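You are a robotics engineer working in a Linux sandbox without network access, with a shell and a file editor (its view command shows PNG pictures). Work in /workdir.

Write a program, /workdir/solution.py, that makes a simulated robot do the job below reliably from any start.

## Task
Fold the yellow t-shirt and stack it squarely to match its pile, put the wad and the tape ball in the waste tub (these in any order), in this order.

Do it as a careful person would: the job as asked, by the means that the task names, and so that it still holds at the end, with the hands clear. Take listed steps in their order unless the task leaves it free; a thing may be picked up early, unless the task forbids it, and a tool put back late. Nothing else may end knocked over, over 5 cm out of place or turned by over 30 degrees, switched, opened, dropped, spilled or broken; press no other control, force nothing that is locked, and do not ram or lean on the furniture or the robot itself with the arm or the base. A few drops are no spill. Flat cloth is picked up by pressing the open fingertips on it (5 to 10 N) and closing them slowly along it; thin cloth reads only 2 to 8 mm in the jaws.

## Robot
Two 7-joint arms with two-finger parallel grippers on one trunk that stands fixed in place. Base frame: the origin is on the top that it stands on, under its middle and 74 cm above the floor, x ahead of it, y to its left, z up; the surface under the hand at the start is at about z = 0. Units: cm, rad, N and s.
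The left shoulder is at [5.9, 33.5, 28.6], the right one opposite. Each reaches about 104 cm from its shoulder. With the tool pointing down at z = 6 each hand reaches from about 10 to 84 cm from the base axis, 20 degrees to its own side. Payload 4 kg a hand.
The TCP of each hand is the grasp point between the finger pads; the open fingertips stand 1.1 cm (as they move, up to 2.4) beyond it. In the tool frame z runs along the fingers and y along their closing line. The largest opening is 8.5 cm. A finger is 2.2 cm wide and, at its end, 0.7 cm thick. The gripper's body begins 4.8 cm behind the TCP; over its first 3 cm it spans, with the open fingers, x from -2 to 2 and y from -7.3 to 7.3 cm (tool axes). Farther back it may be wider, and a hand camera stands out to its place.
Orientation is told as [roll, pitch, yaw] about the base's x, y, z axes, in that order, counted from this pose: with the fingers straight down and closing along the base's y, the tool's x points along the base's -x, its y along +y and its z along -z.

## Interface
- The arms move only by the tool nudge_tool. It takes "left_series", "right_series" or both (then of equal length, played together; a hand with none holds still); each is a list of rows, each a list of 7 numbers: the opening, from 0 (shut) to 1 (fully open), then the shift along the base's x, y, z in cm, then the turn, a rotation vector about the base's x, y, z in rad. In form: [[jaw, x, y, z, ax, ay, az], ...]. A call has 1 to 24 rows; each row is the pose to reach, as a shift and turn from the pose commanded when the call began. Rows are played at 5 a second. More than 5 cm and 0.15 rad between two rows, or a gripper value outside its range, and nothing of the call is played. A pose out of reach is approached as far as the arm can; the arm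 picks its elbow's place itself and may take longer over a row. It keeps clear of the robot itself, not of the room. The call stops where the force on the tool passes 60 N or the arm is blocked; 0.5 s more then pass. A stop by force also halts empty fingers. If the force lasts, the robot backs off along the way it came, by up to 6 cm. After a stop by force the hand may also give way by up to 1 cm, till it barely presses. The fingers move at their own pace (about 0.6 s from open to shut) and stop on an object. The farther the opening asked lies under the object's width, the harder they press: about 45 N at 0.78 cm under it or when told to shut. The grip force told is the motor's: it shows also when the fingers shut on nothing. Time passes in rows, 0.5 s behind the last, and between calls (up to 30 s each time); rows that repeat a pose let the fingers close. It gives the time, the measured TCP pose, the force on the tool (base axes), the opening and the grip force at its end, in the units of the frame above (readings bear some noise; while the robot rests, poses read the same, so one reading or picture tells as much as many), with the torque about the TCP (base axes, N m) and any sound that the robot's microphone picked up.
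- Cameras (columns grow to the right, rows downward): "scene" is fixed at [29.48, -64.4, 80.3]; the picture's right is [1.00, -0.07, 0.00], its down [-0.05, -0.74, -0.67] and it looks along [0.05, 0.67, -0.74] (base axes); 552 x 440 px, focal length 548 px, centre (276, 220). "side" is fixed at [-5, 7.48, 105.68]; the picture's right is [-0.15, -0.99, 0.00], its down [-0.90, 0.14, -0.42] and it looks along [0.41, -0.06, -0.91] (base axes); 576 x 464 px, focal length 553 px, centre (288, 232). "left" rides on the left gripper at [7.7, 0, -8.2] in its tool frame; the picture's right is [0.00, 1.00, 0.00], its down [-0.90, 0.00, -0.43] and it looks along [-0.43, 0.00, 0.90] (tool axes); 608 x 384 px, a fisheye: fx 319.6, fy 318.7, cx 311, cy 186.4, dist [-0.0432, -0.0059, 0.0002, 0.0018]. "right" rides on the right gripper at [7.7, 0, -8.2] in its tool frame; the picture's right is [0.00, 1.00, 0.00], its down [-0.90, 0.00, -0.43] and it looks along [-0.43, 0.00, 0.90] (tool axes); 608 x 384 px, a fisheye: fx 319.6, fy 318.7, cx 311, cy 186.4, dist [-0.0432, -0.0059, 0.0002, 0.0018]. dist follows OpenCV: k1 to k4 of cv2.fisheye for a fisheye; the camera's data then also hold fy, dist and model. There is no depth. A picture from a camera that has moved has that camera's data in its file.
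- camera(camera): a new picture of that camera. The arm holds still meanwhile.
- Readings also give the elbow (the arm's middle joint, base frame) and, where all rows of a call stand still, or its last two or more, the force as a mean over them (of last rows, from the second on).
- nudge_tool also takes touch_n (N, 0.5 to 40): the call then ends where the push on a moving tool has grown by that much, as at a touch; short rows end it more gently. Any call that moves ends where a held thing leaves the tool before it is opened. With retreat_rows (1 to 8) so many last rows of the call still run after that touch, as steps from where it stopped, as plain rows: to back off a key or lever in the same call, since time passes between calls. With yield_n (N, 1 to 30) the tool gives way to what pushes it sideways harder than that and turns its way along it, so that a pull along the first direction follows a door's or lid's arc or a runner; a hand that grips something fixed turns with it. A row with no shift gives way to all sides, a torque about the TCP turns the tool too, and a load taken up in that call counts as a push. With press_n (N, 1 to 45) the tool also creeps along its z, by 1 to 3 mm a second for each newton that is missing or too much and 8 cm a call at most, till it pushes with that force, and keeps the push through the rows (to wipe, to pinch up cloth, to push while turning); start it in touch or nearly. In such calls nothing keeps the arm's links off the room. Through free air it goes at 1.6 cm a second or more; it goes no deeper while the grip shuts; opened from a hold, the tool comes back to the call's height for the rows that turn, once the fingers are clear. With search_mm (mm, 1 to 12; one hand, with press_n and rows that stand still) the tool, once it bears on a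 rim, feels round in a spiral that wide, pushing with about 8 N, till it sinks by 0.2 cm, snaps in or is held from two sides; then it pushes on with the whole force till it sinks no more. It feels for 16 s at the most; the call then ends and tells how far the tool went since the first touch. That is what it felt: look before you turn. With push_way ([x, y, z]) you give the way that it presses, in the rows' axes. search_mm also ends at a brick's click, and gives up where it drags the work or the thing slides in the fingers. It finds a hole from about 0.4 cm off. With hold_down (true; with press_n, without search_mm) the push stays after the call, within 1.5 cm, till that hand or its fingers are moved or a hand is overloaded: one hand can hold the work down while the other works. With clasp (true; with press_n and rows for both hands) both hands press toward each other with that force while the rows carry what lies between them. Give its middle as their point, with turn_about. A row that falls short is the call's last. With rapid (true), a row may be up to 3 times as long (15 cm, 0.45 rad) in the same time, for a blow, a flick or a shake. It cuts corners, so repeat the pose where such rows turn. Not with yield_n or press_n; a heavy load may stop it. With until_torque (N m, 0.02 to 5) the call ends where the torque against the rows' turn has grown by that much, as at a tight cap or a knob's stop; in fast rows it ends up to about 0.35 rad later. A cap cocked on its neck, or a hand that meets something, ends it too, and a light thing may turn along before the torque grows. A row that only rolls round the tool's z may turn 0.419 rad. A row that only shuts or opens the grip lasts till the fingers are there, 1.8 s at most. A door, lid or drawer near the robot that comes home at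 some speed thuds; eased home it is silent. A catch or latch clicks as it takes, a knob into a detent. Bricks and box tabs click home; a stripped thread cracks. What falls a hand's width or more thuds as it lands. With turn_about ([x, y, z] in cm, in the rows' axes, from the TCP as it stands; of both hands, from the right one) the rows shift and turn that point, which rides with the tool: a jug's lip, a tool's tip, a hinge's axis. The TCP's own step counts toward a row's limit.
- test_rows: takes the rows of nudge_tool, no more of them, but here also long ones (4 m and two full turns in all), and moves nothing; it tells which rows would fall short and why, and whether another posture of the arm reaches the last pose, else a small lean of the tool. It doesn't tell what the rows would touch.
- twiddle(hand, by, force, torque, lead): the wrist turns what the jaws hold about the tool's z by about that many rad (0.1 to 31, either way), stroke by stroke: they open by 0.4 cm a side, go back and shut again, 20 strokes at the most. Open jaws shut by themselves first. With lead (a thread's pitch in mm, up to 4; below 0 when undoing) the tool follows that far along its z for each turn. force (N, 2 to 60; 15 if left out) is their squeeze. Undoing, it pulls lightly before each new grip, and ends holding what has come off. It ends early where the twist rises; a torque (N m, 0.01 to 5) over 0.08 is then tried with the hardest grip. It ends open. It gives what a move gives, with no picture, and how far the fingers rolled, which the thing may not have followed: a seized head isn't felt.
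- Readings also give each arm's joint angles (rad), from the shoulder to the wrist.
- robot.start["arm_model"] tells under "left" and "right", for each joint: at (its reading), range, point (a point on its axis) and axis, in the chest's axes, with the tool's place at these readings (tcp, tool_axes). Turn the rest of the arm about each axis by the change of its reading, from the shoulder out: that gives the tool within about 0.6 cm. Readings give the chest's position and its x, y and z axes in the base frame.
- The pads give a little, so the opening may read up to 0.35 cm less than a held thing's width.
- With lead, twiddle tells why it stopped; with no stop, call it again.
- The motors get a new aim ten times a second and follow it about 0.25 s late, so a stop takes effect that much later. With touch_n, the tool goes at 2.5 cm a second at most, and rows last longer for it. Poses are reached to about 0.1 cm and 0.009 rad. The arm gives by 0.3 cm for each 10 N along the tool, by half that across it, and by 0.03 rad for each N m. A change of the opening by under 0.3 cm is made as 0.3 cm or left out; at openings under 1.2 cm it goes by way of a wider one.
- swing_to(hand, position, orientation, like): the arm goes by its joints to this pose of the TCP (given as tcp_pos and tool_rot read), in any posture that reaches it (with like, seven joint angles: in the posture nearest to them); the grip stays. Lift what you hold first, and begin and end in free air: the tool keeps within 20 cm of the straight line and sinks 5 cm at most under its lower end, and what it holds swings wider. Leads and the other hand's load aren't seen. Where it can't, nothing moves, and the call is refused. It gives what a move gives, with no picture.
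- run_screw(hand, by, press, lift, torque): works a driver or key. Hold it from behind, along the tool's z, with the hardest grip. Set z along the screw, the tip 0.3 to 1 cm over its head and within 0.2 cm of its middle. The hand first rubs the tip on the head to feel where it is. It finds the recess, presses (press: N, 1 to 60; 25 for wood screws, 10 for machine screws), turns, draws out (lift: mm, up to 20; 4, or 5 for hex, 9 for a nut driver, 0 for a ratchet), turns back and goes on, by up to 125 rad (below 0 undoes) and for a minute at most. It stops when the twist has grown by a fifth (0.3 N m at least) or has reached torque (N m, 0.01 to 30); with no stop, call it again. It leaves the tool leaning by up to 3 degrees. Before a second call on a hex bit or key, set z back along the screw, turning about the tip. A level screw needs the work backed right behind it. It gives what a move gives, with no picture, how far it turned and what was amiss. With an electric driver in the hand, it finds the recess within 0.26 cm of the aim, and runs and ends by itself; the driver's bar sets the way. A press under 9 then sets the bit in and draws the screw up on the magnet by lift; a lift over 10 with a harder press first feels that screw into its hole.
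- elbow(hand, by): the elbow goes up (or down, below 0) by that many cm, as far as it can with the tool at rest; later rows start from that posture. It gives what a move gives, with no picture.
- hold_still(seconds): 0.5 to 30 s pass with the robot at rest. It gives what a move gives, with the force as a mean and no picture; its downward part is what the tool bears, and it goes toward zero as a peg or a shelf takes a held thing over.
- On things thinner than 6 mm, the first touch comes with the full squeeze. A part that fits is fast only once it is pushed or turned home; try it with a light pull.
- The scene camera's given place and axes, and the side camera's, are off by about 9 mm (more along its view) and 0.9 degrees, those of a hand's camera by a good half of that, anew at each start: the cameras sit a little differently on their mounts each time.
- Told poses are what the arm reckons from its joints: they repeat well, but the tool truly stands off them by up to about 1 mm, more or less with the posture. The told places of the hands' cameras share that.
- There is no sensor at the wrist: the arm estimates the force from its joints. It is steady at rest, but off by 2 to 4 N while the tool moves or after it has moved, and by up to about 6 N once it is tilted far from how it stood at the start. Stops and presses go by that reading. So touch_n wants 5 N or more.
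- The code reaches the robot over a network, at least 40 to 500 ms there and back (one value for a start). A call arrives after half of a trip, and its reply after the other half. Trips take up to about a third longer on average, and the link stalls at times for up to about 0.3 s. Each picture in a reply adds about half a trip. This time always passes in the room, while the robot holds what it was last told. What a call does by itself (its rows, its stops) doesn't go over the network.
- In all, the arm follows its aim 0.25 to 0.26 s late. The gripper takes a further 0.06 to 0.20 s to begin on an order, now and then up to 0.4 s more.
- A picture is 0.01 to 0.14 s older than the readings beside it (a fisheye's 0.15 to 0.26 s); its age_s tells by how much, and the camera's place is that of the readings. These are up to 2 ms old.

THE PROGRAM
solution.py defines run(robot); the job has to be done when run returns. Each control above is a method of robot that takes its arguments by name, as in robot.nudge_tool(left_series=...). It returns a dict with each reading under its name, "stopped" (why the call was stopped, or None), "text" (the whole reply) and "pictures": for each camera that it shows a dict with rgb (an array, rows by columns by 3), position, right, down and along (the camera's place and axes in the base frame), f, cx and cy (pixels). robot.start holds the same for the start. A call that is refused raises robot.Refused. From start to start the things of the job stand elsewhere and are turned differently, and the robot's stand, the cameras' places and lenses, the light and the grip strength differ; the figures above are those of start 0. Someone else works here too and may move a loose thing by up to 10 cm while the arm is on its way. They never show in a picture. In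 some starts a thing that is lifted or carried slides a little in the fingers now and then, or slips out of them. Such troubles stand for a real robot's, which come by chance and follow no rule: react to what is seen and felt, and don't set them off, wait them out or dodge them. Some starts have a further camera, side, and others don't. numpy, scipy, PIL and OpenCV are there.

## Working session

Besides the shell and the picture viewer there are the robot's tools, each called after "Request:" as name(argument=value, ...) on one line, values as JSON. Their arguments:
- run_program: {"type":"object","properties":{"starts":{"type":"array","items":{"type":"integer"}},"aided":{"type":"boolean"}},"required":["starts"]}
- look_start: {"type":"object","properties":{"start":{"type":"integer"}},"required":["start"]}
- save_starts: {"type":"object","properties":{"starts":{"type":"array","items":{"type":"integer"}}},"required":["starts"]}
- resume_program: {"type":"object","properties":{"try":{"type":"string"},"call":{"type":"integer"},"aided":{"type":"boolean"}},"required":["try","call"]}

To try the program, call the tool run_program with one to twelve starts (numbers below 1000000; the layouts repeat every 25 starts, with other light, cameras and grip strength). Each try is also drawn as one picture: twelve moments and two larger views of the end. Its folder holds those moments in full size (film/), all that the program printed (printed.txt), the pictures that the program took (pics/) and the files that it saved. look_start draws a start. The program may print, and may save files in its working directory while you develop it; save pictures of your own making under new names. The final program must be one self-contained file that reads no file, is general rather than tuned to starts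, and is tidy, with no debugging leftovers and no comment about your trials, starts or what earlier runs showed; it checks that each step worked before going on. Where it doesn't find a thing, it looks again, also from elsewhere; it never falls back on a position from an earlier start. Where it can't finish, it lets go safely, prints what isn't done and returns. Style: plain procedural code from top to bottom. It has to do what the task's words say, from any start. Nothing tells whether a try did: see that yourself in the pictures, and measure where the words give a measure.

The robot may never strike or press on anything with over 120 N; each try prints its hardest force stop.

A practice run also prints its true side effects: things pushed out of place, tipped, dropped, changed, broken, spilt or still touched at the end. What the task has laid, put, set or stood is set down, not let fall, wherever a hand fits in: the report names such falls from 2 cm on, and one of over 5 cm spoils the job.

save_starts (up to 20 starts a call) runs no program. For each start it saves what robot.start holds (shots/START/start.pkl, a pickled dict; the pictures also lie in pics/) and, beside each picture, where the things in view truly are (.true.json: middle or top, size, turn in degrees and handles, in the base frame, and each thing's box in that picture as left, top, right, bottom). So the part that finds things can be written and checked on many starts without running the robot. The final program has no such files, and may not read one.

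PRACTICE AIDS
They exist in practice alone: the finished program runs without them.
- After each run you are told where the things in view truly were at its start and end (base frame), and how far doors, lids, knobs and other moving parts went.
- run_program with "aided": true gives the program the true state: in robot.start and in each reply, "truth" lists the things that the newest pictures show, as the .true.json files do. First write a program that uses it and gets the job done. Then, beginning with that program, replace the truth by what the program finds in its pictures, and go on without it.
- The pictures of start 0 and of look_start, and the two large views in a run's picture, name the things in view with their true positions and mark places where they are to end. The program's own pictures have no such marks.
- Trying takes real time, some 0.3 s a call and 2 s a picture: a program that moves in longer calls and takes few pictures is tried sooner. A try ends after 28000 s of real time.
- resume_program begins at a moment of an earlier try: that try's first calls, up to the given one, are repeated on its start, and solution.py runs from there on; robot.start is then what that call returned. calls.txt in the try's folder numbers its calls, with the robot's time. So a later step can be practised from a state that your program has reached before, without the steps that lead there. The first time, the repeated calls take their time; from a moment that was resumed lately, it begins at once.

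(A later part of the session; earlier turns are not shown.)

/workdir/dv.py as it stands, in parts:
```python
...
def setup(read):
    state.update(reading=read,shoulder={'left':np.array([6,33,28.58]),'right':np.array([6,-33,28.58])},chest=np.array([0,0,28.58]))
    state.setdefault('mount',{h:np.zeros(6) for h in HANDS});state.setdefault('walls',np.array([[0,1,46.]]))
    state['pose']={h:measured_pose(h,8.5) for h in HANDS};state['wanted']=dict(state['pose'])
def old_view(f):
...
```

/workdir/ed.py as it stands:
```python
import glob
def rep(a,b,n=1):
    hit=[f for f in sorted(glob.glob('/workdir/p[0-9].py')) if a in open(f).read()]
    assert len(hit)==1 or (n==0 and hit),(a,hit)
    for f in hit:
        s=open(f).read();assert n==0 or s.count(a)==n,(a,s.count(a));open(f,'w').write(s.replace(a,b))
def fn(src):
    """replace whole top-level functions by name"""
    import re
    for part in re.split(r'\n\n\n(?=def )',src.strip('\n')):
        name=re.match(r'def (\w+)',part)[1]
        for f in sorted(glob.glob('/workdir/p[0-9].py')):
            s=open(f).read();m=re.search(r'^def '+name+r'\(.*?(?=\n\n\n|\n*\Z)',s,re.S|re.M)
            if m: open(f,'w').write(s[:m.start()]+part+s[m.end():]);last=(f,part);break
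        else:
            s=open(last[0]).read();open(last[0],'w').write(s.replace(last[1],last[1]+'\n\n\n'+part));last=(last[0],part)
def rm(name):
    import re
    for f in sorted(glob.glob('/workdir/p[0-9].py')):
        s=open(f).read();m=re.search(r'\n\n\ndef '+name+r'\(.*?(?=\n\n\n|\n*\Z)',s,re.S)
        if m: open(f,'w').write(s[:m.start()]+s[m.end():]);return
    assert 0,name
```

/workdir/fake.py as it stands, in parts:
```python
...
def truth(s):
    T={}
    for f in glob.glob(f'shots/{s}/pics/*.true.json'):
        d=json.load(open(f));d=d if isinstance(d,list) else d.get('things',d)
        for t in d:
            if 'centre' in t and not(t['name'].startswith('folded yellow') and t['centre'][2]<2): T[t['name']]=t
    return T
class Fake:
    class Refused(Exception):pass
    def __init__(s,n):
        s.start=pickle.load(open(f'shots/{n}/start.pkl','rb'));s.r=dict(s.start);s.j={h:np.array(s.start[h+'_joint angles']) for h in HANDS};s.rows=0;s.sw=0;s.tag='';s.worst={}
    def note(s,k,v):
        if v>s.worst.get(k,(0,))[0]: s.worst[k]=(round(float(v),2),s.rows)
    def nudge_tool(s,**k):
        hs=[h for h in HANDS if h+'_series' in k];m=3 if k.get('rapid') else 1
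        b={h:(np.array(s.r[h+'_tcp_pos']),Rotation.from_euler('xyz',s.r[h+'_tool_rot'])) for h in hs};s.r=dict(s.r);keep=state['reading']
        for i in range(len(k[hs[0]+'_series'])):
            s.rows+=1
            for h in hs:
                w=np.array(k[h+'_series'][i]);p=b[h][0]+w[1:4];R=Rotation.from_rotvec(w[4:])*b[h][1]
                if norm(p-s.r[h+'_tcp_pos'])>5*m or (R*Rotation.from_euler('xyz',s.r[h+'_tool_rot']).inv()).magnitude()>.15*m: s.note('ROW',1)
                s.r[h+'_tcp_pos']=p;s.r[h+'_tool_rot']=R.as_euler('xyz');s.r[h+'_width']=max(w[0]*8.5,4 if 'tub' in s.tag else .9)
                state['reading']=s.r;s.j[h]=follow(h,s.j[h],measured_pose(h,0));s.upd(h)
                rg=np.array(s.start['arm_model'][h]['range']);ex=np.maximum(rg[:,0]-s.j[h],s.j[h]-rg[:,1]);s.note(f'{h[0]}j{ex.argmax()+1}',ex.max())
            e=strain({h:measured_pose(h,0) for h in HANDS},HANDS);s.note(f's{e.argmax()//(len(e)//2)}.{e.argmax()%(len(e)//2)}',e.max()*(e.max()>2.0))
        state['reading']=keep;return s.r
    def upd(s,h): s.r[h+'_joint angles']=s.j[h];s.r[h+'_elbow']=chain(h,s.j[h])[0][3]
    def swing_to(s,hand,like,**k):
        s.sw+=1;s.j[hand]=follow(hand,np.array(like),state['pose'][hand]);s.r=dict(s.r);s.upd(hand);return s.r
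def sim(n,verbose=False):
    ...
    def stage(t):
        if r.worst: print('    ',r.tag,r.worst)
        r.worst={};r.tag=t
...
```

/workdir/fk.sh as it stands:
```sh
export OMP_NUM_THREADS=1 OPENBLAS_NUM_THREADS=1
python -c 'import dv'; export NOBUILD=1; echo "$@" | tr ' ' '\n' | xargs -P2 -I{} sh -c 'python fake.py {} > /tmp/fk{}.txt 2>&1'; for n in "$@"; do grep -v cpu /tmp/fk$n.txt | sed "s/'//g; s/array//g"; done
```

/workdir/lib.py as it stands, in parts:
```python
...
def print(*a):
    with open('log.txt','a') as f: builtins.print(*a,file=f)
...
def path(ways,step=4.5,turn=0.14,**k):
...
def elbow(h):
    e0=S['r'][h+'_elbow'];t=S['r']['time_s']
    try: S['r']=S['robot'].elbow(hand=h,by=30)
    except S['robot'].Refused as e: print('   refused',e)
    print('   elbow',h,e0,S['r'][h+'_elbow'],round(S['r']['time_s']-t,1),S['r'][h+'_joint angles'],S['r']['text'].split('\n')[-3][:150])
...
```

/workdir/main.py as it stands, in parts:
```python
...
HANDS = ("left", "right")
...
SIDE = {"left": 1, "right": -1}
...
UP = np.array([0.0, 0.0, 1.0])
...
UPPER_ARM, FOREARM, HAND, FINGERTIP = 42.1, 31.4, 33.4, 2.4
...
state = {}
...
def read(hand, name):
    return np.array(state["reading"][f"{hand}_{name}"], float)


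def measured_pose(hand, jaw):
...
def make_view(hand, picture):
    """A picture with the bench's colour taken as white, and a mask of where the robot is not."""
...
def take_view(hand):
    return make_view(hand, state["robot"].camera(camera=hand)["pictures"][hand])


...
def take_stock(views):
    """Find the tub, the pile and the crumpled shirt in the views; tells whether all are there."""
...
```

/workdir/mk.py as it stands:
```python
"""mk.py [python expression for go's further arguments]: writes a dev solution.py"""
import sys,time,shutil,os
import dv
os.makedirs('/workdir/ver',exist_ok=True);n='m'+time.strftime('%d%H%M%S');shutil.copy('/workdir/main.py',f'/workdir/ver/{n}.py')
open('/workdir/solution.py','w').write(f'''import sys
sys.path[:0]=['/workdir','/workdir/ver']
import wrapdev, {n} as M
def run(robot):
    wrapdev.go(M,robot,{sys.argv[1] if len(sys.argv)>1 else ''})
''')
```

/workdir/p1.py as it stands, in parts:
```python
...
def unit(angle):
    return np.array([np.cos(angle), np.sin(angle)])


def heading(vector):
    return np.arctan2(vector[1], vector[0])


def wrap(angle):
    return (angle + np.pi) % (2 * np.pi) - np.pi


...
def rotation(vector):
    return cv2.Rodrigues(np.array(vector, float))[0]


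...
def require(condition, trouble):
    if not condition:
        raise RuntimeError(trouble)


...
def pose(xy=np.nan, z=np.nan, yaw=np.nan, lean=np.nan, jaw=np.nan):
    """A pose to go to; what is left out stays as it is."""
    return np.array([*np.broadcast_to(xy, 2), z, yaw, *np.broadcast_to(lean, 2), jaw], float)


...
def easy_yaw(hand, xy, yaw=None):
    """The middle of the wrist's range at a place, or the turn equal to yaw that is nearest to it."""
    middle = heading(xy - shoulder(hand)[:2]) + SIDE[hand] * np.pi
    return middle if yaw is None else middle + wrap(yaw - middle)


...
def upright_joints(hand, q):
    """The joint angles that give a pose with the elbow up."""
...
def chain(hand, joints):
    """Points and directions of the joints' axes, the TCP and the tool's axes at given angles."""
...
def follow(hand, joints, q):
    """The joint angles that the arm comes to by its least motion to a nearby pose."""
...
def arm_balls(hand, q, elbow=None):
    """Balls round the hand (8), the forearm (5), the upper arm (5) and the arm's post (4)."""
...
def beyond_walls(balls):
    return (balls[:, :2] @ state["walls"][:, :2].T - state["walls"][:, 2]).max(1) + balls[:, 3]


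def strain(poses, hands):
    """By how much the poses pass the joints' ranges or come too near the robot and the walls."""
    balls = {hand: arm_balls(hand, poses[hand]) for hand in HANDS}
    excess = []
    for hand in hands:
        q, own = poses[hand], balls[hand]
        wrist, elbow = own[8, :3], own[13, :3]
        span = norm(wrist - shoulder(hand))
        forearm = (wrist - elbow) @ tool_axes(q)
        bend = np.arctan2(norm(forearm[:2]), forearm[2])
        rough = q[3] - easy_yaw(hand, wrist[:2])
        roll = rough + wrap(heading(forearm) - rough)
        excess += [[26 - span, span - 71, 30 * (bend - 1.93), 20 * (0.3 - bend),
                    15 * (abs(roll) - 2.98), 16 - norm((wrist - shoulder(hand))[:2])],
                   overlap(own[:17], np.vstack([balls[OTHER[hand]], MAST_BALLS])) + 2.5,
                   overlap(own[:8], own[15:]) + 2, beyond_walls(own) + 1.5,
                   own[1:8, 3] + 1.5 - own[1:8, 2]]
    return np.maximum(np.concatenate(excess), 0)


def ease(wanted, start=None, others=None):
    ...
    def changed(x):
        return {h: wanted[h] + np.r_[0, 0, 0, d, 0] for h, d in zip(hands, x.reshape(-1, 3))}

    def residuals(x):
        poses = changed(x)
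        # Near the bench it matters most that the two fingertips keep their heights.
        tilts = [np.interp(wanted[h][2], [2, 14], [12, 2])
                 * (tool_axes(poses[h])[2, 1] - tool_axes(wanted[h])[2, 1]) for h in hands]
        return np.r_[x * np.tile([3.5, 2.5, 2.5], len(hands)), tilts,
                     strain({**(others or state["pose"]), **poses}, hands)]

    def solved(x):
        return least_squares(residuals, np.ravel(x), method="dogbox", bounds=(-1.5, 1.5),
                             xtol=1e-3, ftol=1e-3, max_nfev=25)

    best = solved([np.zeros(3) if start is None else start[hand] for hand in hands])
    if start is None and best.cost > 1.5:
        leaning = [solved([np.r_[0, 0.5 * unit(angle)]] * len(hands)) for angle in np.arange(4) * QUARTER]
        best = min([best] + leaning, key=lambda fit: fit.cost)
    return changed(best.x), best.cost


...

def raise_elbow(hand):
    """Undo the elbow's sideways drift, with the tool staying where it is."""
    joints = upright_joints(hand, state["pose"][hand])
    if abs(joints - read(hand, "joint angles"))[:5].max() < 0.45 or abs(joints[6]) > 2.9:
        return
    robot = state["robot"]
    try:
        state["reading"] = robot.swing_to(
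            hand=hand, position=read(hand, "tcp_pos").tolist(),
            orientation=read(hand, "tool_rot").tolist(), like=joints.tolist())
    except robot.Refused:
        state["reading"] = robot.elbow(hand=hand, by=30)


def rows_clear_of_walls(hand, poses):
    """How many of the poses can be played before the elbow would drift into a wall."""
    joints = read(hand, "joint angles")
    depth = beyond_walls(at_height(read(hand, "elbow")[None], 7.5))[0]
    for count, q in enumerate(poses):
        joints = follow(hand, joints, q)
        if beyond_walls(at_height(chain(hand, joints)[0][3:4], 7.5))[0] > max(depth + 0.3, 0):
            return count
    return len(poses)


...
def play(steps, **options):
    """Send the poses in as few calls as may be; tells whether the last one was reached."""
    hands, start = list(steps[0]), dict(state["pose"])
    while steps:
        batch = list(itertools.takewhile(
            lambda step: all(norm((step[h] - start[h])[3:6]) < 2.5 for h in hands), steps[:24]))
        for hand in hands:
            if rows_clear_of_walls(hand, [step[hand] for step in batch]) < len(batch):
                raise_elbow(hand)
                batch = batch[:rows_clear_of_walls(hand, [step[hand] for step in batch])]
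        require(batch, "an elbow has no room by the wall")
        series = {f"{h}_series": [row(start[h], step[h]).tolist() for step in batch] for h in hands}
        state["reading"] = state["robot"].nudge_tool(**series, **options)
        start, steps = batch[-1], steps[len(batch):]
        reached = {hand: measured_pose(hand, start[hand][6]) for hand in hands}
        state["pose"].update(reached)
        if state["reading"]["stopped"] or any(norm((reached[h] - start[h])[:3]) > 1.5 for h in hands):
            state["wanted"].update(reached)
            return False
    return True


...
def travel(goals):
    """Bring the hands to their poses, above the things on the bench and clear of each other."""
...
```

```bash
cd /workdir && python - <<'E'
s=open('fake.py').read()
s=s.replace("""        if v>s.worst.get(k,(0,))[0]: s.worst[k]=(round(float(v),2),s.rows)""","""        if v<=0: return
        import traceback
        fs=traceback.extract_stack();key=(s.calls,'>'.join(f.name for f in fs if f.filename.endswith('main.py') and f.name not in('play','move'))[-32:])
        w=s.worst.setdefault(key,{})
        if v>w.get(k,0):
            w[k]=round(float(v),1)
            if v>=max(x for x in w.values() if not isinstance(x,str))-.06: w['at']=' '.join(np.array2string(measured_pose(h,0)[:6],precision=1,separator=',').replace(' ','') for h in HANDS)""")
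s=s.replace("s.rows=0;","s.rows=0;s.calls=0;").replace("        hs=[h for h in HANDS if h+'_series' in k];","        s.calls+=1;hs=[h for h in HANDS if h+'_series' in k];")
s=s.replace("s.note(f's{e.argmax()//(len(e)//2)}.{e.argmax()%(len(e)//2)}',","s.note('LR'[e.argmax()//(len(e)//2)]+NM[e.argmax()%(len(e)//2)],")
s=s.replace("class Fake:","NM=['near','far','bend','straight','roll','axis']+[f'hit{i}' for i in range(17)]+[f'self{i}' for i in range(8)]+[f'wall{i}' for i in range(22)]+['floor']*7\nclass Fake:")
s=s.replace("        if r.worst: print('    ',r.tag,r.worst)","        for k,w in r.worst.items(): print('  ',r.tag,*k,*[f'{a}={b}' for a,b in sorted(w.items(),key=lambda i:i[0]=='at')])")
open('fake.py','w').write(s)
E
bash fk.sh 3 0 8 16
```

```text
   lay2 16 lay_by_hem>carry rj6=0.0 at=[24.9,8.6,46.,1.,-0.,-0.] [10.9,-15.6,46.,-2.1,-0.,0.]
   lay2 20  hid=0.1 at=[44.,33.,18.,3.1,-0.,0.] [35.,-18.7,44.1,-2.7,0.2,0.1]
   half 39 fold_hem_up>carry rj4=0.1 Rnear=6.1 Rstraight=5.2 at=[25.5,-0.4,3.5,4.2,-0.1,-0.2] [19.,-11.7,3.5,-5.2,0.1,0.2]
   half 40 fold_hem_up>carry>let_go rj4=0.1 Rnear=6.1 Rstraight=5.8 rj7=0.1 at=[25.5,-0.4,3.5,4.2,-0.1,-0.2] [19.,-11.7,3.5,-5.2,0.1,0.2]
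   turn 49 turn_onto_pile>carry lj4=0.2 Lnear=6.7 at=[22.4,24.4,8.3,5.2,0.1,-0.1] [29.4,12.3,8.2,-4.2,-0.1,0.1]
   turn 50 turn_onto_pile>carry lj4=0.3 Lnear=9.6 at=[20.4,23.3,5.5,5.2,0.1,-0.1] [27.4,11.1,5.5,-4.2,-0.1,0.1]
   turn 51 turn_onto_pile>carry>let_go lj4=0.3 Lnear=9.6 Laxis=4.0 at=[20.4,23.3,5.5,5.2,0.1,-0.1] [27.4,11.1,5.5,-4.2,-0.1,0.1]
   draw 52 draw_square>look_at>travel lj3=3.2 at=[21.9,22.2,15.8,5.,0.1,-0.1] [25.7,10.1,15.5,-4.2,-0.1,0.1]
   tub wad 63 put_in_tub>pick_up Lstraight=2.3 at=[48.1,14.3,0.7,3.1,0.3,0.] [44.,-33.,18.,-3.1,-0.,0.]
   tub wad 64 put_in_tub>pick_up Lstraight=2.3 at=[48.1,14.3,0.7,3.1,0.3,0.] [44.,-33.,18.,-3.1,-0.,0.]
   tub tape ball 75 put_in_tub>pick_up Lstraight=4.1 at=[53.7,29.9,0.7,3.1,0.3,0.] [44.,-33.,18.,-3.1,-0.,0.]
   tub tape ball 76 put_in_tub>pick_up Lstraight=4.1 at=[53.7,29.9,0.7,3.1,0.3,0.] [44.,-33.,18.,-3.1,-0.,0.]
   tub tape ball 77 put_in_tub>pick_up Lstraight=2.9 at=[53.7,29.9,2.9,3.1,0.3,0.] [44.,-33.,18.,-3.1,-0.,0.]
3 rows 594 swings 10 [(([ 18., -26.]), 6), (([17., -3.]), -30)]
   lay2 15 lay_by_hem>carry Raxis=4.2 at=[20.2,0.1,46.,1.4,-0.,-0.] [16.3,-27.2,46.,-1.7,-0.,-0.]
   lay2 16 lay_by_hem>carry Raxis=5.1 rj6=0.1 at=[19.3,2.2,46.,1.3,-0.,-0.] [12.9,-24.6,46.,-1.8,-0.,-0.]
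   lay2 20  hid=0.1 at=[44.,33.,18.,3.1,-0.,-0.] [29.7,-19.1,44.1,-2.6,0.2,0.1]
   half 39 fold_hem_up>carry rj4=0.3 Rnear=9.1 Rroll=49.6 at=[19.2,-2.5,3.5,4.3,-0.1,-0.2] [13.9,-14.4,3.5,-5.1,0.1,0.2]
   half 40 fold_hem_up>carry>let_go rj4=0.3 Rroll=49.6 Rnear=6.8 rj7=0.3 at=[19.2,-2.5,3.5,4.3,-0.1,-0.2] [13.9,-14.4,3.5,-5.1,0.1,0.2]
   turn 49 turn_onto_pile>carry lj4=0.1 Lnear=3.5 at=[24.2,25.2,8.2,4.7,-0.,-0.1] [23.7,11.3,8.3,-4.7,0.,0.1]
   turn 50 turn_onto_pile>carry lj4=0.2 Lnear=6.9 at=[21.9,25.3,5.5,4.7,-0.,-0.1] [21.5,11.3,5.5,-4.7,0.,0.1]
   turn 51 turn_onto_pile>carry>let_go lj4=0.2 Lnear=7.3 at=[19.9,25.4,7.5,4.7,-0.,-0.1] [19.5,11.4,7.5,-4.7,0.,0.1]
   draw 58 draw_square>carry>let_go Rhit3=2.3 at=[43.4,39.6,18.,3.3,-0.,-0.] [13.8,18.6,7.3,-1.6,0.2,-0.]
   tub tape ball 74 put_in_tub>pick_up Lstraight=4.2 at=[46.,31.3,5.5,3.1,0.3,0.] [44.,-33.,18.,-3.1,0.,0.]
   tub tape ball 75 put_in_tub>pick_up Lstraight=5.6 at=[46.8,31.3,3.1,3.1,0.3,0.] [44.,-33.,18.,-3.1,0.,0.]
   tub tape ball 76 put_in_tub>pick_up Lstraight=4.8 at=[47.5,31.3,0.7,3.1,0.3,0.] [44.,-33.,18.,-3.1,0.,0.]
   tub tape ball 77 put_in_tub>pick_up Lstraight=5.5 at=[47.5,31.3,2.9,3.1,0.3,0.] [44.,-33.,18.,-3.1,0.,0.]
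   tub tape ball 81 put_in_tub Lstraight=2.5 at=[29.8,42.7,1.2,3.1,0.,-0.] [44.,-33.,18.,-3.1,0.,0.]
   tub tape ball 82 put_in_tub Lstraight=2.5 at=[29.8,42.7,1.2,3.1,-0.,-0.] [44.,-33.,18.,-3.1,0.,0.]
0 rows 615 swings 9 [(([ 14., -31.]), 18), (([11., -6.]), -24)]
   lay1 7 shake_out>carry Lbend=2.2 at=[50.9,-4.3,38.,1.7,0.,-0.] [55.7,-50.1,38.,-4.6,-0.,-0.]
   lay1 8 shake_out>carry Lbend=4.4 lj6=0.0 at=[54.4,-3.9,36.,1.7,0.,-0.] [59.2,-49.7,36.,-4.6,-0.,-0.]
   lay2 15 lay_by_hem>carry lj6=0.2 Lbend=8.5 at=[22.5,-16.8,46.,1.7,0.,-0.] [26.9,-44.5,46.,-4.6,0.,-0.]
   lay2 16 lay_by_hem>carry Lbend=3.1 at=[14.1,-18.1,44.,1.8,0.,-0.] [19.9,-45.5,44.,-4.5,0.,-0.]
   lay2 20  hid=0.1 at=[44.,33.,18.,3.1,-0.,-0.] [36.7,-32.3,44.1,-2.2,0.1,0.2]
   sides 24 fold_sides>carry Lhit8=3.5 at=[24.8,-25.4,3.4,3.4,-0.,-0.] [55.4,-17.8,2.9,-2.9,0.,0.]
   sides 25 fold_sides>carry>let_go Lhit8=6.4 at=[25.,-26.2,11.,3.4,-0.,-0.] [55.5,-18.4,11.,-2.9,0.,0.]
   sides 26 d_sides>see_shirt>look_at>travel Lhit8=7.0 at=[25.,-26.2,14.,3.4,-0.,-0.] [55.5,-18.4,14.,-2.9,0.,0.]
   sides 27 d_sides>see_shirt>look_at>travel Lhit8=2.2 at=[28.1,-23.6,14.2,3.3,-0.,-0.] [54.9,-19.9,15.5,-2.9,-0.,0.]
   half 39 fold_hem_up>carry rj4=0.1 Rnear=3.2 at=[20.6,-24.4,3.5,4.9,0.,-0.2] [23.3,-37.1,3.5,-4.5,-0.,0.2]
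   half 40 fold_hem_up>carry>let_go rj4=0.1 Rnear=3.2 at=[20.6,-24.4,3.5,4.9,0.,-0.2] [23.3,-37.1,3.5,-4.5,-0.,0.2]
    FAIL turn an elbow has no room by the wall
   turn 49 turn_onto_pile>carry rj7=0.5 lj4=0.0 Lnear=2.8 at=[21.7,18.9,8.2,4.5,-0.,-0.1] [18.1,5.3,8.2,-5.,0.,0.1]
   turn 50 turn_onto_pile>carry lj4=0.2 rj7=0.6 Lnear=6.1 at=[19.5,19.4,5.5,4.5,-0.,-0.1] [15.9,5.9,5.5,-5.,0.,0.1]
   turn 51 turn_onto_pile>carry>let_go lj4=0.2 rj7=0.6 Lnear=6.6 at=[17.6,20.,7.5,4.5,-0.,-0.1] [14.,6.4,7.5,-5.,0.,0.1]
8 rows 442 swings 4 [(([ 17., -31.]), 6), (([ 16., -32.]), 12)]
   lay1 11  hid=0.0 at=[36.2,-25.7,42.4,2.,0.2,-0.3] [35.1,-57.4,18.,-3.8,-0.,0.]
   lay2 15 lay_by_hem>carry Lbend=6.8 lj6=0.1 at=[16.1,-17.7,46.,1.9,0.,-0.] [26.1,-43.9,46.,-4.3,-0.,0.]
   lay2 20  hid=0.1 at=[44.,33.,18.,3.1,0.,-0.] [33.4,-11.9,44.1,-4.2,0.1,-0.2]
   sides 25 fold_sides>carry Lhit8=4.9 at=[19.3,-21.,3.4,0.5,-0.,-0.] [46.1,-4.3,2.9,-2.6,-0.,-0.]
   sides 26 fold_sides>carry>let_go Lhit8=6.8 at=[19.7,-21.7,11.,0.5,-0.,-0.] [46.4,-4.9,11.,-2.6,0.,-0.]
   sides 27 d_sides>see_shirt>look_at>travel Lhit8=7.8 at=[19.7,-21.7,14.,0.5,-0.,-0.] [46.4,-4.9,14.,-2.6,0.,-0.]
   sides 28 d_sides>see_shirt>look_at>travel Lhit8=3.6 at=[22.9,-19.7,14.2,0.7,-0.,-0.] [46.2,-6.3,15.5,-2.5,-0.,0.]
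   half 43 fold_hem_up>carry rj4=0.1 Rnear=5.0 at=[15.,-21.3,3.5,-1.,0.1,-0.2] [21.5,-32.6,3.5,-4.2,-0.1,0.2]
   half 44 fold_hem_up>carry>let_go rj4=0.1 Rnear=5.0 at=[15.,-21.3,3.5,-1.,0.1,-0.2] [21.5,-32.6,3.5,-4.2,-0.1,0.2]
   turn 52 turn_onto_pile>carry Lroll=8.3 lj7=0.3 at=[15.6,-20.4,29.,5.2,0.1,-0.1] [22.6,-32.6,29.,-4.2,-0.1,0.1]
   turn 53 turn_onto_pile>carry rj7=0.1 at=[39.2,19.4,18.,4.3,-0.1,-0.1] [33.7,6.5,18.,-5.1,0.1,0.1]
   turn 54 turn_onto_pile>carry rj7=0.6 Rroll=4.0 at=[26.7,24.6,5.5,4.3,-0.1,-0.1] [21.3,11.7,5.5,-5.1,0.1,0.1]
   turn 55 turn_onto_pile>carry>let_go rj7=0.6 Rroll=4.8 lj4=0.0 at=[24.9,25.4,7.5,4.3,-0.1,-0.1] [19.4,12.5,7.5,-5.1,0.1,0.1]
   draw 56 draw_square>look_at>travel rj7=0.3 at=[25.,24.9,16.6,4.3,-0.1,-0.1] [22.7,10.6,15.7,-5.,0.1,0.1]
   draw 60 draw_square>carry Rhit8=3.2 at=[44.,33.,18.,3.1,-0.,-0.] [18.6,20.5,5.3,-2.,0.2,-0.1]
   draw 61 draw_square>carry>let_go Rhit8=3.9 Lhit16=4.2 at=[44.,33.,18.,3.1,-0.,-0.] [16.7,21.3,11.3,-2.,0.2,-0.1]
   draw 62 draw_square>look_at>travel Lhit16=2.1 at=[44.,33.,18.,3.1,-0.,-0.] [20.2,19.4,15.4,-2.,0.2,-0.1]
   tub tape ball 78 put_in_tub>pick_up Lstraight=2.1 at=[55.3,20.8,0.7,3.1,0.3,0.] [44.,-33.,18.,-3.1,-0.,0.]
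   tub tape ball 79 put_in_tub>pick_up Lstraight=2.1 at=[55.3,20.8,0.7,3.1,0.3,0.] [44.,-33.,18.,-3.1,-0.,0.]
   tub tape ball 84 put_in_tub Lstraight=3.2 at=[29.8,37.7,1.2,3.1,-0.,-0.] [44.,-33.,18.,-3.1,-0.,0.]
   tub tape ball 85 put_in_tub Lstraight=3.2 at=[29.8,37.7,1.2,3.1,-0.,-0.] [44.,-33.,18.,-3.1,-0.,0.]
16 rows 653 swings 9 [(([ 13., -35.]), 12), (([ 13., -30.]), 30)]
```

```bash
cd /workdir && python - <<'E'
from ed import *
rep('''    def solved(x):
        return least_squares(residuals, np.ravel(x), method="dogbox", bounds=(-1.5, 1.5),
                             xtol=1e-3, ftol=1e-3, max_nfev=25)

    best = solved([np.zeros(3) if start is None else start[hand] for hand in hands])
    if start is None and best.cost > 1.5:
        leaning = [solved([np.r_[0, 0.5 * unit(angle)]] * len(hands)) for angle in np.arange(4) * QUARTER]
        best = min([best] + leaning, key=lambda fit: fit.cost)
    return changed(best.x), best.cost
''','''    def solved(guess):
        x = np.ravel(guess)
        fit = least_squares(lambda change: residuals(x + change), 0 * x, x_scale=0.2, ftol=1e-3, max_nfev=25)
        return changed(x + fit.x), fit.cost

    fits = [solved([np.zeros(3) if start is None else start[hand] for hand in hands])]
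    if start is None and fits[0][1] > 1.5:
        fits += [solved([np.r_[0, 0.5 * unit(angle)]] * len(hands)) for angle in np.arange(4) * QUARTER]
    return min(fits, key=lambda fit: fit[1])
''')
E
bash fk.sh 3 0 8 16 1 13
```

```text
   lay2 16 lay_by_hem>carry rj6=0.0 at=[24.9,8.6,46.,1.,-0.,-0.] [10.9,-15.6,46.,-2.1,0.,-0.]
   lay2 20  hid=0.1 at=[44.,33.,18.,3.1,-0.,-0.] [35.,-18.7,44.1,-2.7,0.2,0.1]
3 rows 586 swings 14 [(([ 18., -26.]), 6), (([17., -3.]), -30)]
   lay2 15 lay_by_hem>carry Rbend=2.8 at=[20.2,0.1,46.,1.4,-0.,-0.] [16.3,-27.2,46.,-1.7,-0.1,-0.]
   lay2 16 lay_by_hem>carry rj6=0.1 Rbend=3.4 at=[19.3,2.2,46.,1.3,-0.,-0.] [12.9,-24.6,46.,-1.8,-0.1,-0.1]
   lay2 20  hid=0.1 at=[44.,33.,18.,3.1,-0.,-0.] [29.7,-19.1,44.1,-2.6,0.2,0.1]
   half 39 fold_hem_up>carry rj7=0.2 at=[19.2,-2.5,3.5,4.3,-0.1,-0.3] [13.9,-14.4,3.5,-5.1,-0.1,-0.1]
   half 40 fold_hem_up>carry>let_go rj7=0.2 at=[19.2,-2.5,3.5,4.3,-0.1,-0.3] [13.9,-14.4,3.5,-5.1,-0.1,-0.1]
0 rows 598 swings 11 [(([ 14., -31.]), 18), (([11., -6.]), -24)]
   lay2 20  hid=0.1 at=[44.,33.,18.,3.1,-0.,-0.] [36.7,-32.3,44.1,-2.2,0.1,0.2]
    FAIL turn an elbow has no room by the wall
   turn 49 turn_onto_pile>carry rj7=0.5 at=[21.7,18.9,8.2,4.5,-0.,0.] [18.1,5.3,8.2,-4.9,0.,0.2]
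   turn 50 turn_onto_pile>carry rj7=0.6 at=[19.5,19.4,5.5,4.6,-0.1,0.1] [15.9,5.9,5.5,-4.9,0.,0.2]
   turn 51 turn_onto_pile>carry>let_go rj7=0.6 at=[19.5,19.4,5.5,4.6,-0.1,0.1] [15.9,5.9,5.5,-4.9,0.,0.2]
8 rows 443 swings 4 [(([ 17., -31.]), 6), (([ 16., -32.]), 12)]
   lay1 11  hid=0.0 at=[36.2,-25.7,42.4,2.,0.2,-0.3] [35.1,-57.4,18.,-3.8,-0.,-0.]
   lay2 20  hid=0.1 at=[44.,33.,18.,3.1,0.,0.] [33.4,-11.9,44.1,-4.2,0.1,-0.2]
   turn 53 turn_onto_pile>carry rj7=0.1 at=[39.2,19.4,18.,4.3,-0.1,-0.1] [33.7,6.5,18.,-5.1,0.1,0.1]
   turn 54 turn_onto_pile>carry rj7=0.5 at=[26.7,24.6,5.5,4.3,-0.1,-0.2] [21.3,11.7,5.5,-5.,0.,0.2]
   turn 55 turn_onto_pile>carry>let_go rj7=0.5 at=[26.7,24.6,5.5,4.3,-0.1,-0.2] [21.3,11.7,5.5,-5.,0.,0.2]
16 rows 657 swings 8 [(([ 13., -35.]), 12), (([ 13., -30.]), 30)]
    FAIL survey an elbow has no room by the wall
   survey 1 survey>travel Lwall1=25.7 Lwall0=20.3 lj4=0.1 at=[17.1,65.2,31.6,6.1,-0.,0.2] [37.6,1.2,27.3,-0.,-0.,0.]
   survey 2 survey>travel lj1=0.0 lj3=0.1 at=[46.,20.,40.,1.6,0.,-0.3] [36.,-10.,40.,-1.6,0.,0.2]
1 rows 44 swings 1 []
   lay1 8 shake_out>carry lj7=0.6 Lroll=71.1 at=[39.2,17.1,39.,-5.,-0.,-0.] [24.9,-26.6,39.,-1.9,-0.,-0.]
   lay1 9 shake_out>carry lj7=0.7 Lroll=71.4 at=[44.1,15.5,36.,-5.,-0.,-0.] [29.9,-28.2,36.,-1.9,-0.,-0.]
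   lay2 21  hid=0.1 at=[44.,33.,18.,3.1,-0.,0.] [17.5,-5.4,44.1,-3.7,0.2,-0.1]
   sides 29 fold_sides>pinch>hover>travel Lhit10=2.3 at=[5.3,-11.5,14.2,1.1,-0.1,-0.3] [17.8,-2.8,43.7,-3.7,0.1,-0.1]
13 rows 641 swings 21 [(([-1.,  6.]), -18), (([38., 13.]), -126)]
```

```bash
cd /workdir && python - <<'E'
from fake import *
for n in range(25):
    s=pickle.load(open(f'shots/{n}/start.pkl','rb'));T=truth(n)
    print(n,np.round(s['left_tcp_pos']),s['left_joint angles'][6],np.round(s['right_tcp_pos']),s['right_joint angles'][6],round(T['waste tub']['centre'][1]),round(T['yellow t-shirt']['centre'][1]),np.round(s['left_elbow']),end=' | ' if n%2==0 else '\n')
E
```

```text
0 [41. 21. 28.] 2.677 [ 43. -15.  30.] 2.452 43 -28 [15. 35. 70.] | 1 [17. 65. 34.] -1.916 [38.  1. 30.] 2.311 73 2 [ 5. 36. 70.]
2 [46. 39. 37.] -2.869 [37. -4. 29.] 2.351 53 -19 [16. 31. 70.] | 3 [46. 28. 33.] 2.646 [ 44. -14.  29.] 2.456 43 -29 [19. 44. 67.]
4 [44. 44. 36.] -2.688 [38. -1. 26.] 2.339 63 -10 [16. 31. 69.] | 5 [43. 16. 34.] 2.377 [ 42. -19.  37.] 2.566 43 -30 [21. 38. 68.]
6 [37. 52. 32.] -2.505 [37.  5. 30.] 2.281 73 1 [12. 35. 70.] | 7 [46. 29. 37.] 2.653 [ 50. -21.  27.] 2.498 43 -30 [19. 44. 67.]
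8 [41. 20. 29.] 2.655 [ 50. -21.  27.] 2.466 38 -34 [15. 35. 70.] | 9 [38. 26. 36.] 2.913 [ 53. -10.  27.] 2.47 43 -28 [ 8. 34. 71.]
10 [43. 33. 27.] -2.105 [ 45. -10.  29.] 2.414 48 -25 [27.  6. 53.] | 11 [44. 39. 28.] -2.77 [45. -8. 36.] 2.498 53 -19 [16. 28. 69.]
12 [48. 40. 32.] -2.595 [45. -8. 32.] 2.457 39 -14 [21. 24. 67.] | 13 [40. 23. 32.] 2.168 [45. -7. 28.] 2.398 39 -12 [23. 50. 64.]
14 [43. 17. 36.] 2.59 [ 43. -17.  29.] 2.484 43 -28 [16. 34. 69.] | 15 [43. 17. 33.] 2.613 [ 43. -16.  31.] 2.478 43 -29 [16. 33. 69.]
16 [42. 19. 30.] 2.618 [ 50. -22.  30.] 2.445 38 -34 [16. 35. 69.] | 17 [36. 46. 34.] -2.702 [37.  6. 33.] 2.25 73 2 [ 8. 34. 71.]
18 [44. 32. 31.] -2.255 [37. -4. 29.] 2.36 39 -13 [24.  8. 57.] | 19 [40. 23. 29.] 2.794 [37. -7. 33.] 2.384 43 -28 [12. 34. 70.]
20 [50. 44. 30.] -2.447 [ 45. -10.  32.] 2.464 48 -24 [25. 25. 65.] | 21 [42. 19. 29.] 2.601 [ 43. -17.  35.] 2.519 43 -29 [17. 34. 69.]
22 [44. 32. 30.] 2.4 [ 45. -10.  31.] 2.466 53 -19 [21. 54. 62.] | 23 [41. 20. 29.] 2.679 [ 44. -12.  32.] 2.426 43 -28 [15. 34. 70.]
24 [43. 16. 30.] 2.498 [ 36. -10.  35.] 2.438 43 -29 [19. 34. 68.] | 
```

```bash
cd /workdir && python - <<'E'
from ed import *
fn('''
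def measured_pose(hand, about):
    """The pose as read, with the jaw and the whole turns of a pose that it is close to."""
    turn = Rotation.from_euler("xyz", read(hand, "tool_rot")).as_matrix()
    fingers = -turn[:, 2]
    lean = unit(heading(fingers)) * np.arccos(min(-fingers[2], 1))
    yaw = heading((rotation([-lean[1], lean[0], 0]) @ turn)[:, 0])
    return np.r_[read(hand, "tcp_pos") + FINGERTIP * fingers, about[3] + wrap(yaw - about[3]), lean, about[6]]


def survey():
    """Look over the bench with both hands, from more places if something is missing."""
    views = [make_view(hand, state["robot"].start["pictures"][hand]) for hand in HANDS]
    start = dict(state["pose"])
    middle = (start["left"][1] + start["right"][1]) / 2
    for ahead, aside, turn in ((42, 15, 1.5), (43, 19, 0), (32, 25, -0.5), (52, 15, 0.5), (27, 14, 0)):
        goals = {}
        for hand, q in start.items():
            xy = np.array([ahead, middle + SIDE[hand] * aside])
            yaw = easy_yaw(hand, xy) + turn * np.sign(q[3] - easy_yaw(hand, q[:2]))
            goals[hand] = pose(xy, 40, yaw, -0.25 * unit(yaw), 8.5)
        travel(goals)
        views += [take_view(hand) for hand in HANDS]
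        if len(views) > 4 and take_stock(views):
            return
    require(False, "the shirt, its pile or the tub is not to be seen")


def begin(robot):
    state.update(robot=robot, reading=robot.start, chest=np.array(robot.start["chest position"]),
                 mount={}, shoulder={}, pose={}, wanted={})
    for hand in HANDS:
        state["mount"][hand] = np.zeros(6)
        state["shoulder"][hand] = state["chest"] + robot.start["arm_model"][hand]["point"][0] * (1 - UP)
        joints = read(hand, "joint angles")
        roll = joints[6] + joints[4] * np.cos(joints[5])
        yaw = easy_yaw(hand, read(hand, "tcp_pos")[:2]) - SIDE[hand] * roll
        state["pose"][hand] = state["wanted"][hand] = measured_pose(hand, pose(yaw=yaw, jaw=8.5))
    # Till the bench has been seen, the arms go little farther to the sides than they stand.
    state["walls"] = np.array([[0, side, max(46, side * read(hand, "tcp_pos")[1] + 12,
                                             side * read(hand, "elbow")[1] + 7)] for hand, side in SIDE.items()])
''')
rep("measured_pose(hand, start[hand][6])","measured_pose(hand, start[hand])")
rep('''                raise_elbow(hand)
                batch =''','''                state["reading"] = state["robot"].elbow(hand=hand, by=30)
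                batch =''')
rep("7.5))[0]","6.8))[0]",2)
import re
for f in ('dv.py','fake.py'):
    s=open(f).read()
    s=s.replace("measured_pose(h,8.5)","measured_pose(h,pose(yaw=SIDE[h]*np.pi,jaw=8.5))").replace("s.j[h]=follow(h,s.j[h],measured_pose(h,0))","s.q[h]=measured_pose(h,s.q.get(h,state['pose'][h]));s.j[h]=follow(h,s.j[h],s.q[h])").replace("measured_pose(h,0)","s.q.get(h,state['pose'][h])").replace("s.rows=0;","s.rows=0;s.q={};")
    s=s.replace("    def swing_to(","    def elbow(s,hand,by): s.note('elbow',1);return s.swing_to(hand,upright_joints(hand,state['pose'][hand]))\n    def swing_to(")
    open(f,'w').write(s)
E
bash fk.sh 1 8 12 18 6 10 | grep -v ' hid=0.[01] '; python mk.py
```

```text
   survey 2 look_at>travel elbow=1.0 at=[43.,52.3,40.,3.6,0.2,0.1] [43.,14.3,40.,-2.2,0.2,0.2]
1 rows 602 swings 16 [(([18.,  5.]), 0), (([16., -2.]), 18)]
   turn 49 turn_onto_pile>carry rj7=0.5 at=[21.7,18.9,8.2,4.5,-0.,0.] [18.1,5.3,8.2,-4.9,0.,0.2]
   turn 50 turn_onto_pile>carry rj7=0.6 at=[19.5,19.4,5.5,4.6,-0.1,0.1] [15.9,5.9,5.5,-4.9,0.,0.2]
   turn 50 turn_onto_pile>carry>let_go elbow=1.0 at=[19.5,19.4,5.5,4.6,-0.1,0.1] [15.9,5.9,5.5,-4.9,0.,0.2]
   turn 51 turn_onto_pile>carry>let_go rj7=0.6 at=[19.5,19.4,5.5,4.6,-0.1,0.1] [15.9,5.9,5.5,-4.9,0.,0.2]
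    FAIL draw an elbow has no room by the wall
   draw 51 draw_square>look_at>travel elbow=1.0 at=[17.6,20.,15.5,4.4,-0.1,-0.1] [14.,6.4,15.5,-4.9,-0.,0.2]
   draw 52 draw_square>look_at>travel rj7=0.1 elbow=1.0 at=[18.4,19.4,18.6,3.9,-0.1,-0.1] [23.3,2.9,16.,-4.6,0.,0.2]
   draw 53 draw_square>look_at>travel elbow=1.0 at=[18.8,19.1,20.2,3.6,-0.1,-0.1] [27.5,0.3,16.2,-4.4,0.,0.1]
   draw 54 draw_square>look_at>travel elbow=1.0 at=[19.2,18.8,21.7,3.3,-0.1,-0.1] [31.3,-2.8,16.4,-4.3,0.,0.1]
8 rows 446 swings 9 [(([ 17., -31.]), 6), (([ 16., -32.]), 12)]
   lay1 7 shake_out>carry lj7=0.3 at=[32.8,24.,39.,1.6,0.,0.] [31.,-22.,40.,-1.6,0.,0.]
   lay1 8 shake_out>carry lj7=0.3 at=[38.,24.,34.3,1.6,0.,-0.] [38.,-22.,36.,-1.6,0.,0.]
12 rows 674 swings 22 [(([-2.,  1.]), 0), (([35., 16.]), -120)]
   lay1 5 shake_out>pinch lj7=0.0 at=[8.,-2.2,1.1,1.,-0.4,-0.4] [8.7,-23.2,3.5,-1.6,0.,-0.5]
   lay1 6 shake_out>pinch lj7=0.0 at=[8.,-2.2,1.1,1.,-0.4,-0.4] [8.7,-23.2,1.1,-1.6,0.,-0.5]
   lay1 7 shake_out>carry lj7=1.4 at=[32.,24.,40.,1.6,-0.,-0.] [30.3,-22.3,38.6,-1.6,0.,-0.]
   lay1 8 shake_out>carry lj7=1.4 at=[35.5,24.,38.,1.6,-0.,-0.] [33.8,-22.,39.,-1.6,0.,-0.]
   lay1 9 shake_out>carry>let_go lj7=0.1 at=[12.,17.,11.5,1.6,-0.,0.1] [12.,-15.,7.5,-1.6,-0.,-0.1]
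   lay1 10 look_at>travel lj7=0.7 at=[12.,17.,14.,1.6,-0.,0.] [12.,-15.,11.5,-1.6,-0.,-0.]
   lay1 11 look_at>travel lj7=0.4 at=[17.,16.2,14.6,1.8,-0.,0.] [12.,-15.,14.,-1.6,0.,0.]
18 rows 677 swings 17 [(([-1.,  1.]), 0), (([37., 18.]), -120)]
6 rows 600 swings 11 [(([18.,  5.]), 0), (([16., -2.]), 18)]
   draw 54 draw_square>look_at>travel elbow=1.0 at=[19.6,21.2,15.5,5.1,0.,-0.1] [25.1,8.3,15.5,-4.3,-0.1,0.1]
   draw 55 draw_square>look_at>travel elbow=1.0 at=[24.5,21.6,27.4,2.8,0.,-0.2] [43.8,-19.1,17.2,-3.5,0.,0.]
10 rows 610 swings 14 [(([ 18., -22.]), 6), (([ 16., -26.]), 24)]
```

```bash
cd /workdir && cat > /tmp/d.py <<'E'
import sys;sys.path.insert(0,'/workdir')
from fake import *
g=M.rows_clear_of_walls
def f(hand,poses):
    n=g(hand,poses)
    if n<len(poses):
        j=read(hand,'joint angles');print('start',j,read(hand,'elbow'),state['walls'][0])
        for q in poses[:n+2]:
            j=follow(hand,j,q);print('  ',q,j,chain(hand,j)[0][3],arm_balls(hand,q)[[8,13],:3].ravel())
    return n
M.rows_clear_of_walls=f;sim(8)
E
python /tmp/d.py | cut -c1-220 | tail -32 | head -24
```

```text
   [18.82 19.09 20.18  3.62 -0.06 -0.14  4.5 ] [ 0.83 -0.24  0.2   2.35 -0.11  0.99 -1.04] [-0.19 40.55 69.5 ] [20.67 23.6  53.22 -1.88 38.07 69.6 ]
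start [ 0.6  -0.15  0.    2.48 -0.17  0.81 -1.78] [ 1.05 37.03 70.16] [ 0.   1.  46.2]
   [18.01 19.66 17.06  4.17 -0.06 -0.12  3.5 ] [ 0.64 -0.18  0.05  2.44 -0.16  0.88 -1.52] [ 0.22 37.97 69.95] [19.98 23.66 50.16 -0.26 37.21 69.98]
   [18.41 19.37 18.62  3.89 -0.06 -0.13  4.  ] [ 0.68 -0.21  0.09  2.39 -0.15  0.94 -1.26] [-0.36 38.91 69.74] [20.33 23.63 51.69 -1.14 37.7  69.78]
   [18.82 19.09 20.18  3.62 -0.06 -0.14  4.5 ] [ 0.74 -0.23  0.13  2.35 -0.13  0.99 -1.01] [-0.72 39.84 69.54] [20.67 23.6  53.22 -1.88 38.07 69.6 ]
   [19.24 18.81 21.74  3.34 -0.05 -0.14  5.  ] [ 0.79 -0.25  0.18  2.3  -0.12  1.05 -0.76] [-0.87 40.77 69.35] [21.02 23.58 54.75 -2.48 38.34 69.45]
start [ 0.68 -0.21  0.09  2.39 -0.15  0.94 -1.26] [-0.36 38.91 69.74] [ 0.   1.  46.2]
   [18.82 19.09 20.18  3.62 -0.06 -0.14  4.5 ] [ 0.74 -0.23  0.13  2.35 -0.13  0.99 -1.01] [-0.72 39.84 69.54] [20.67 23.6  53.22 -1.88 38.07 69.6 ]
   [19.24 18.81 21.74  3.34 -0.05 -0.14  5.  ] [ 0.79 -0.25  0.18  2.3  -0.12  1.05 -0.76] [-0.87 40.77 69.35] [21.02 23.58 54.75 -2.48 38.34 69.45]
start [ 0.58 -0.21  0.    2.39 -0.17  0.94 -1.23] [-0.89 38.15 69.76] [ 0.   1.  46.2]
   [18.82 19.09 20.18  3.62 -0.06 -0.14  4.5 ] [ 0.63 -0.23  0.05  2.35 -0.16  1.   -0.97] [-1.31 39.   69.57] [20.67 23.6  53.22 -1.88 38.07 69.6 ]
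   [19.24 18.81 21.74  3.34 -0.05 -0.14  5.  ] [ 0.68 -0.25  0.1   2.3  -0.14  1.05 -0.72] [-1.53 39.85 69.39] [21.02 23.58 54.75 -2.48 38.34 69.45]
   [19.67 18.54 23.31  3.06 -0.05 -0.15  5.5 ] [ 0.74 -0.26  0.15  2.26 -0.13  1.1  -0.46] [-1.57 40.7  69.23] [21.37 23.57 56.28 -2.96 38.53 69.32]
start [ 0.63 -0.23  0.05  2.35 -0.16  1.   -0.97] [-1.31 39.   69.57] [ 0.   1.  46.2]
   [19.24 18.81 21.74  3.34 -0.05 -0.14  5.  ] [ 0.68 -0.25  0.1   2.3  -0.14  1.05 -0.72] [-1.53 39.85 69.39] [21.02 23.58 54.75 -2.48 38.34 69.45]
   [19.67 18.54 23.31  3.06 -0.05 -0.15  5.5 ] [ 0.74 -0.26  0.15  2.26 -0.13  1.1  -0.46] [-1.57 40.7  69.23] [21.37 23.57 56.28 -2.96 38.53 69.32]
start [ 0.57 -0.23  0.    2.34 -0.17  1.   -0.95] [-1.62 38.53 69.58] [ 0.   1.  46.2]
   [19.24 18.81 21.74  3.34 -0.05 -0.14  5.  ] [ 0.62 -0.24  0.05  2.3  -0.16  1.06 -0.69] [-1.88 39.34 69.41] [21.02 23.58 54.75 -2.48 38.34 69.45]
   [19.67 18.54 23.31  3.06 -0.05 -0.15  5.5 ] [ 0.68 -0.26  0.1   2.26 -0.14  1.11 -0.44] [-1.95 40.16 69.26] [21.37 23.57 56.28 -2.96 38.53 69.32]
   [20.1  18.27 24.87  2.78 -0.05 -0.16  6.  ] [ 0.74 -0.27  0.15  2.21 -0.13  1.15 -0.19] [-1.87 40.96 69.13] [21.72 23.56 57.81 -3.34 38.64 69.22]
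start [ 0.62 -0.24  0.05  2.3  -0.16  1.06 -0.69] [-1.88 39.34 69.41] [ 0.   1.  46.2]
   [19.67 18.54 23.31  3.06 -0.05 -0.15  5.5 ] [ 0.68 -0.26  0.1   2.26 -0.14  1.11 -0.44] [-1.95 40.16 69.26] [21.37 23.57 56.28 -2.96 38.53 69.32]
   [20.1  18.27 24.87  2.78 -0.05 -0.16  6.  ] [ 0.74 -0.27  0.15  2.21 -0.13  1.15 -0.19] [-1.87 40.96 69.13] [21.72 23.56 57.81 -3.34 38.64 69.22]
start [ 0.56 -0.24  0.    2.3  -0.17  1.06 -0.67] [-2.23 38.81 69.42] [ 0.   1.  46.2]
```

```bash
cd /workdir && python - <<'E'
from ed import *
rep("6.8))[0]","6))[0]",2)
rep('''beyond_walls(own) + 1.5,
                   own[1:8, 3]''','''beyond_walls(own) + 1.5,
                   beyond_walls(own[13:14]) + 4.5, own[1:8, 3]''')
E
bash fk.sh 8 16 | grep -v ' hid=0.[01] ' | cut -c1-100; python mk.py
```

```text
   turn 49 turn_onto_pile>carry rj7=0.5 at=[21.7,18.9,8.2,4.5,-0.,0.] [18.1,5.3,8.2,-4.9,0.,0.2]
   turn 50 turn_onto_pile>carry rj7=0.6 at=[19.5,19.4,5.5,4.6,-0.1,0.1] [15.9,5.9,5.5,-4.9,0.,0.2]
   turn 51 turn_onto_pile>carry>let_go rj7=0.6 at=[19.5,19.4,5.5,4.6,-0.1,0.1] [15.9,5.9,5.5,-4.9,0.
   draw 52 draw_square>look_at>travel rj7=0.3 elbow=1.0 at=[32.6,22.1,26.4,2.1,-0.,-0.2] [44.,-33.,1
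8 rows 606 swings 6 [(([ 17., -31.]), 6), (([ 16., -32.]), 12)]
   turn 53 turn_onto_pile>carry rj7=0.1 at=[39.2,19.4,18.,4.3,-0.1,-0.1] [33.7,6.5,18.,-5.1,0.1,0.1]
   turn 54 turn_onto_pile>carry rj7=0.5 at=[26.7,24.6,5.5,4.3,-0.1,-0.2] [21.3,11.7,5.5,-5.,0.,0.2]
   turn 55 turn_onto_pile>carry>let_go rj7=0.5 at=[26.7,24.6,5.5,4.3,-0.1,-0.2] [21.3,11.7,5.5,-5.,0
16 rows 657 swings 8 [(([ 13., -35.]), 12), (([ 13., -30.]), 30)]
```

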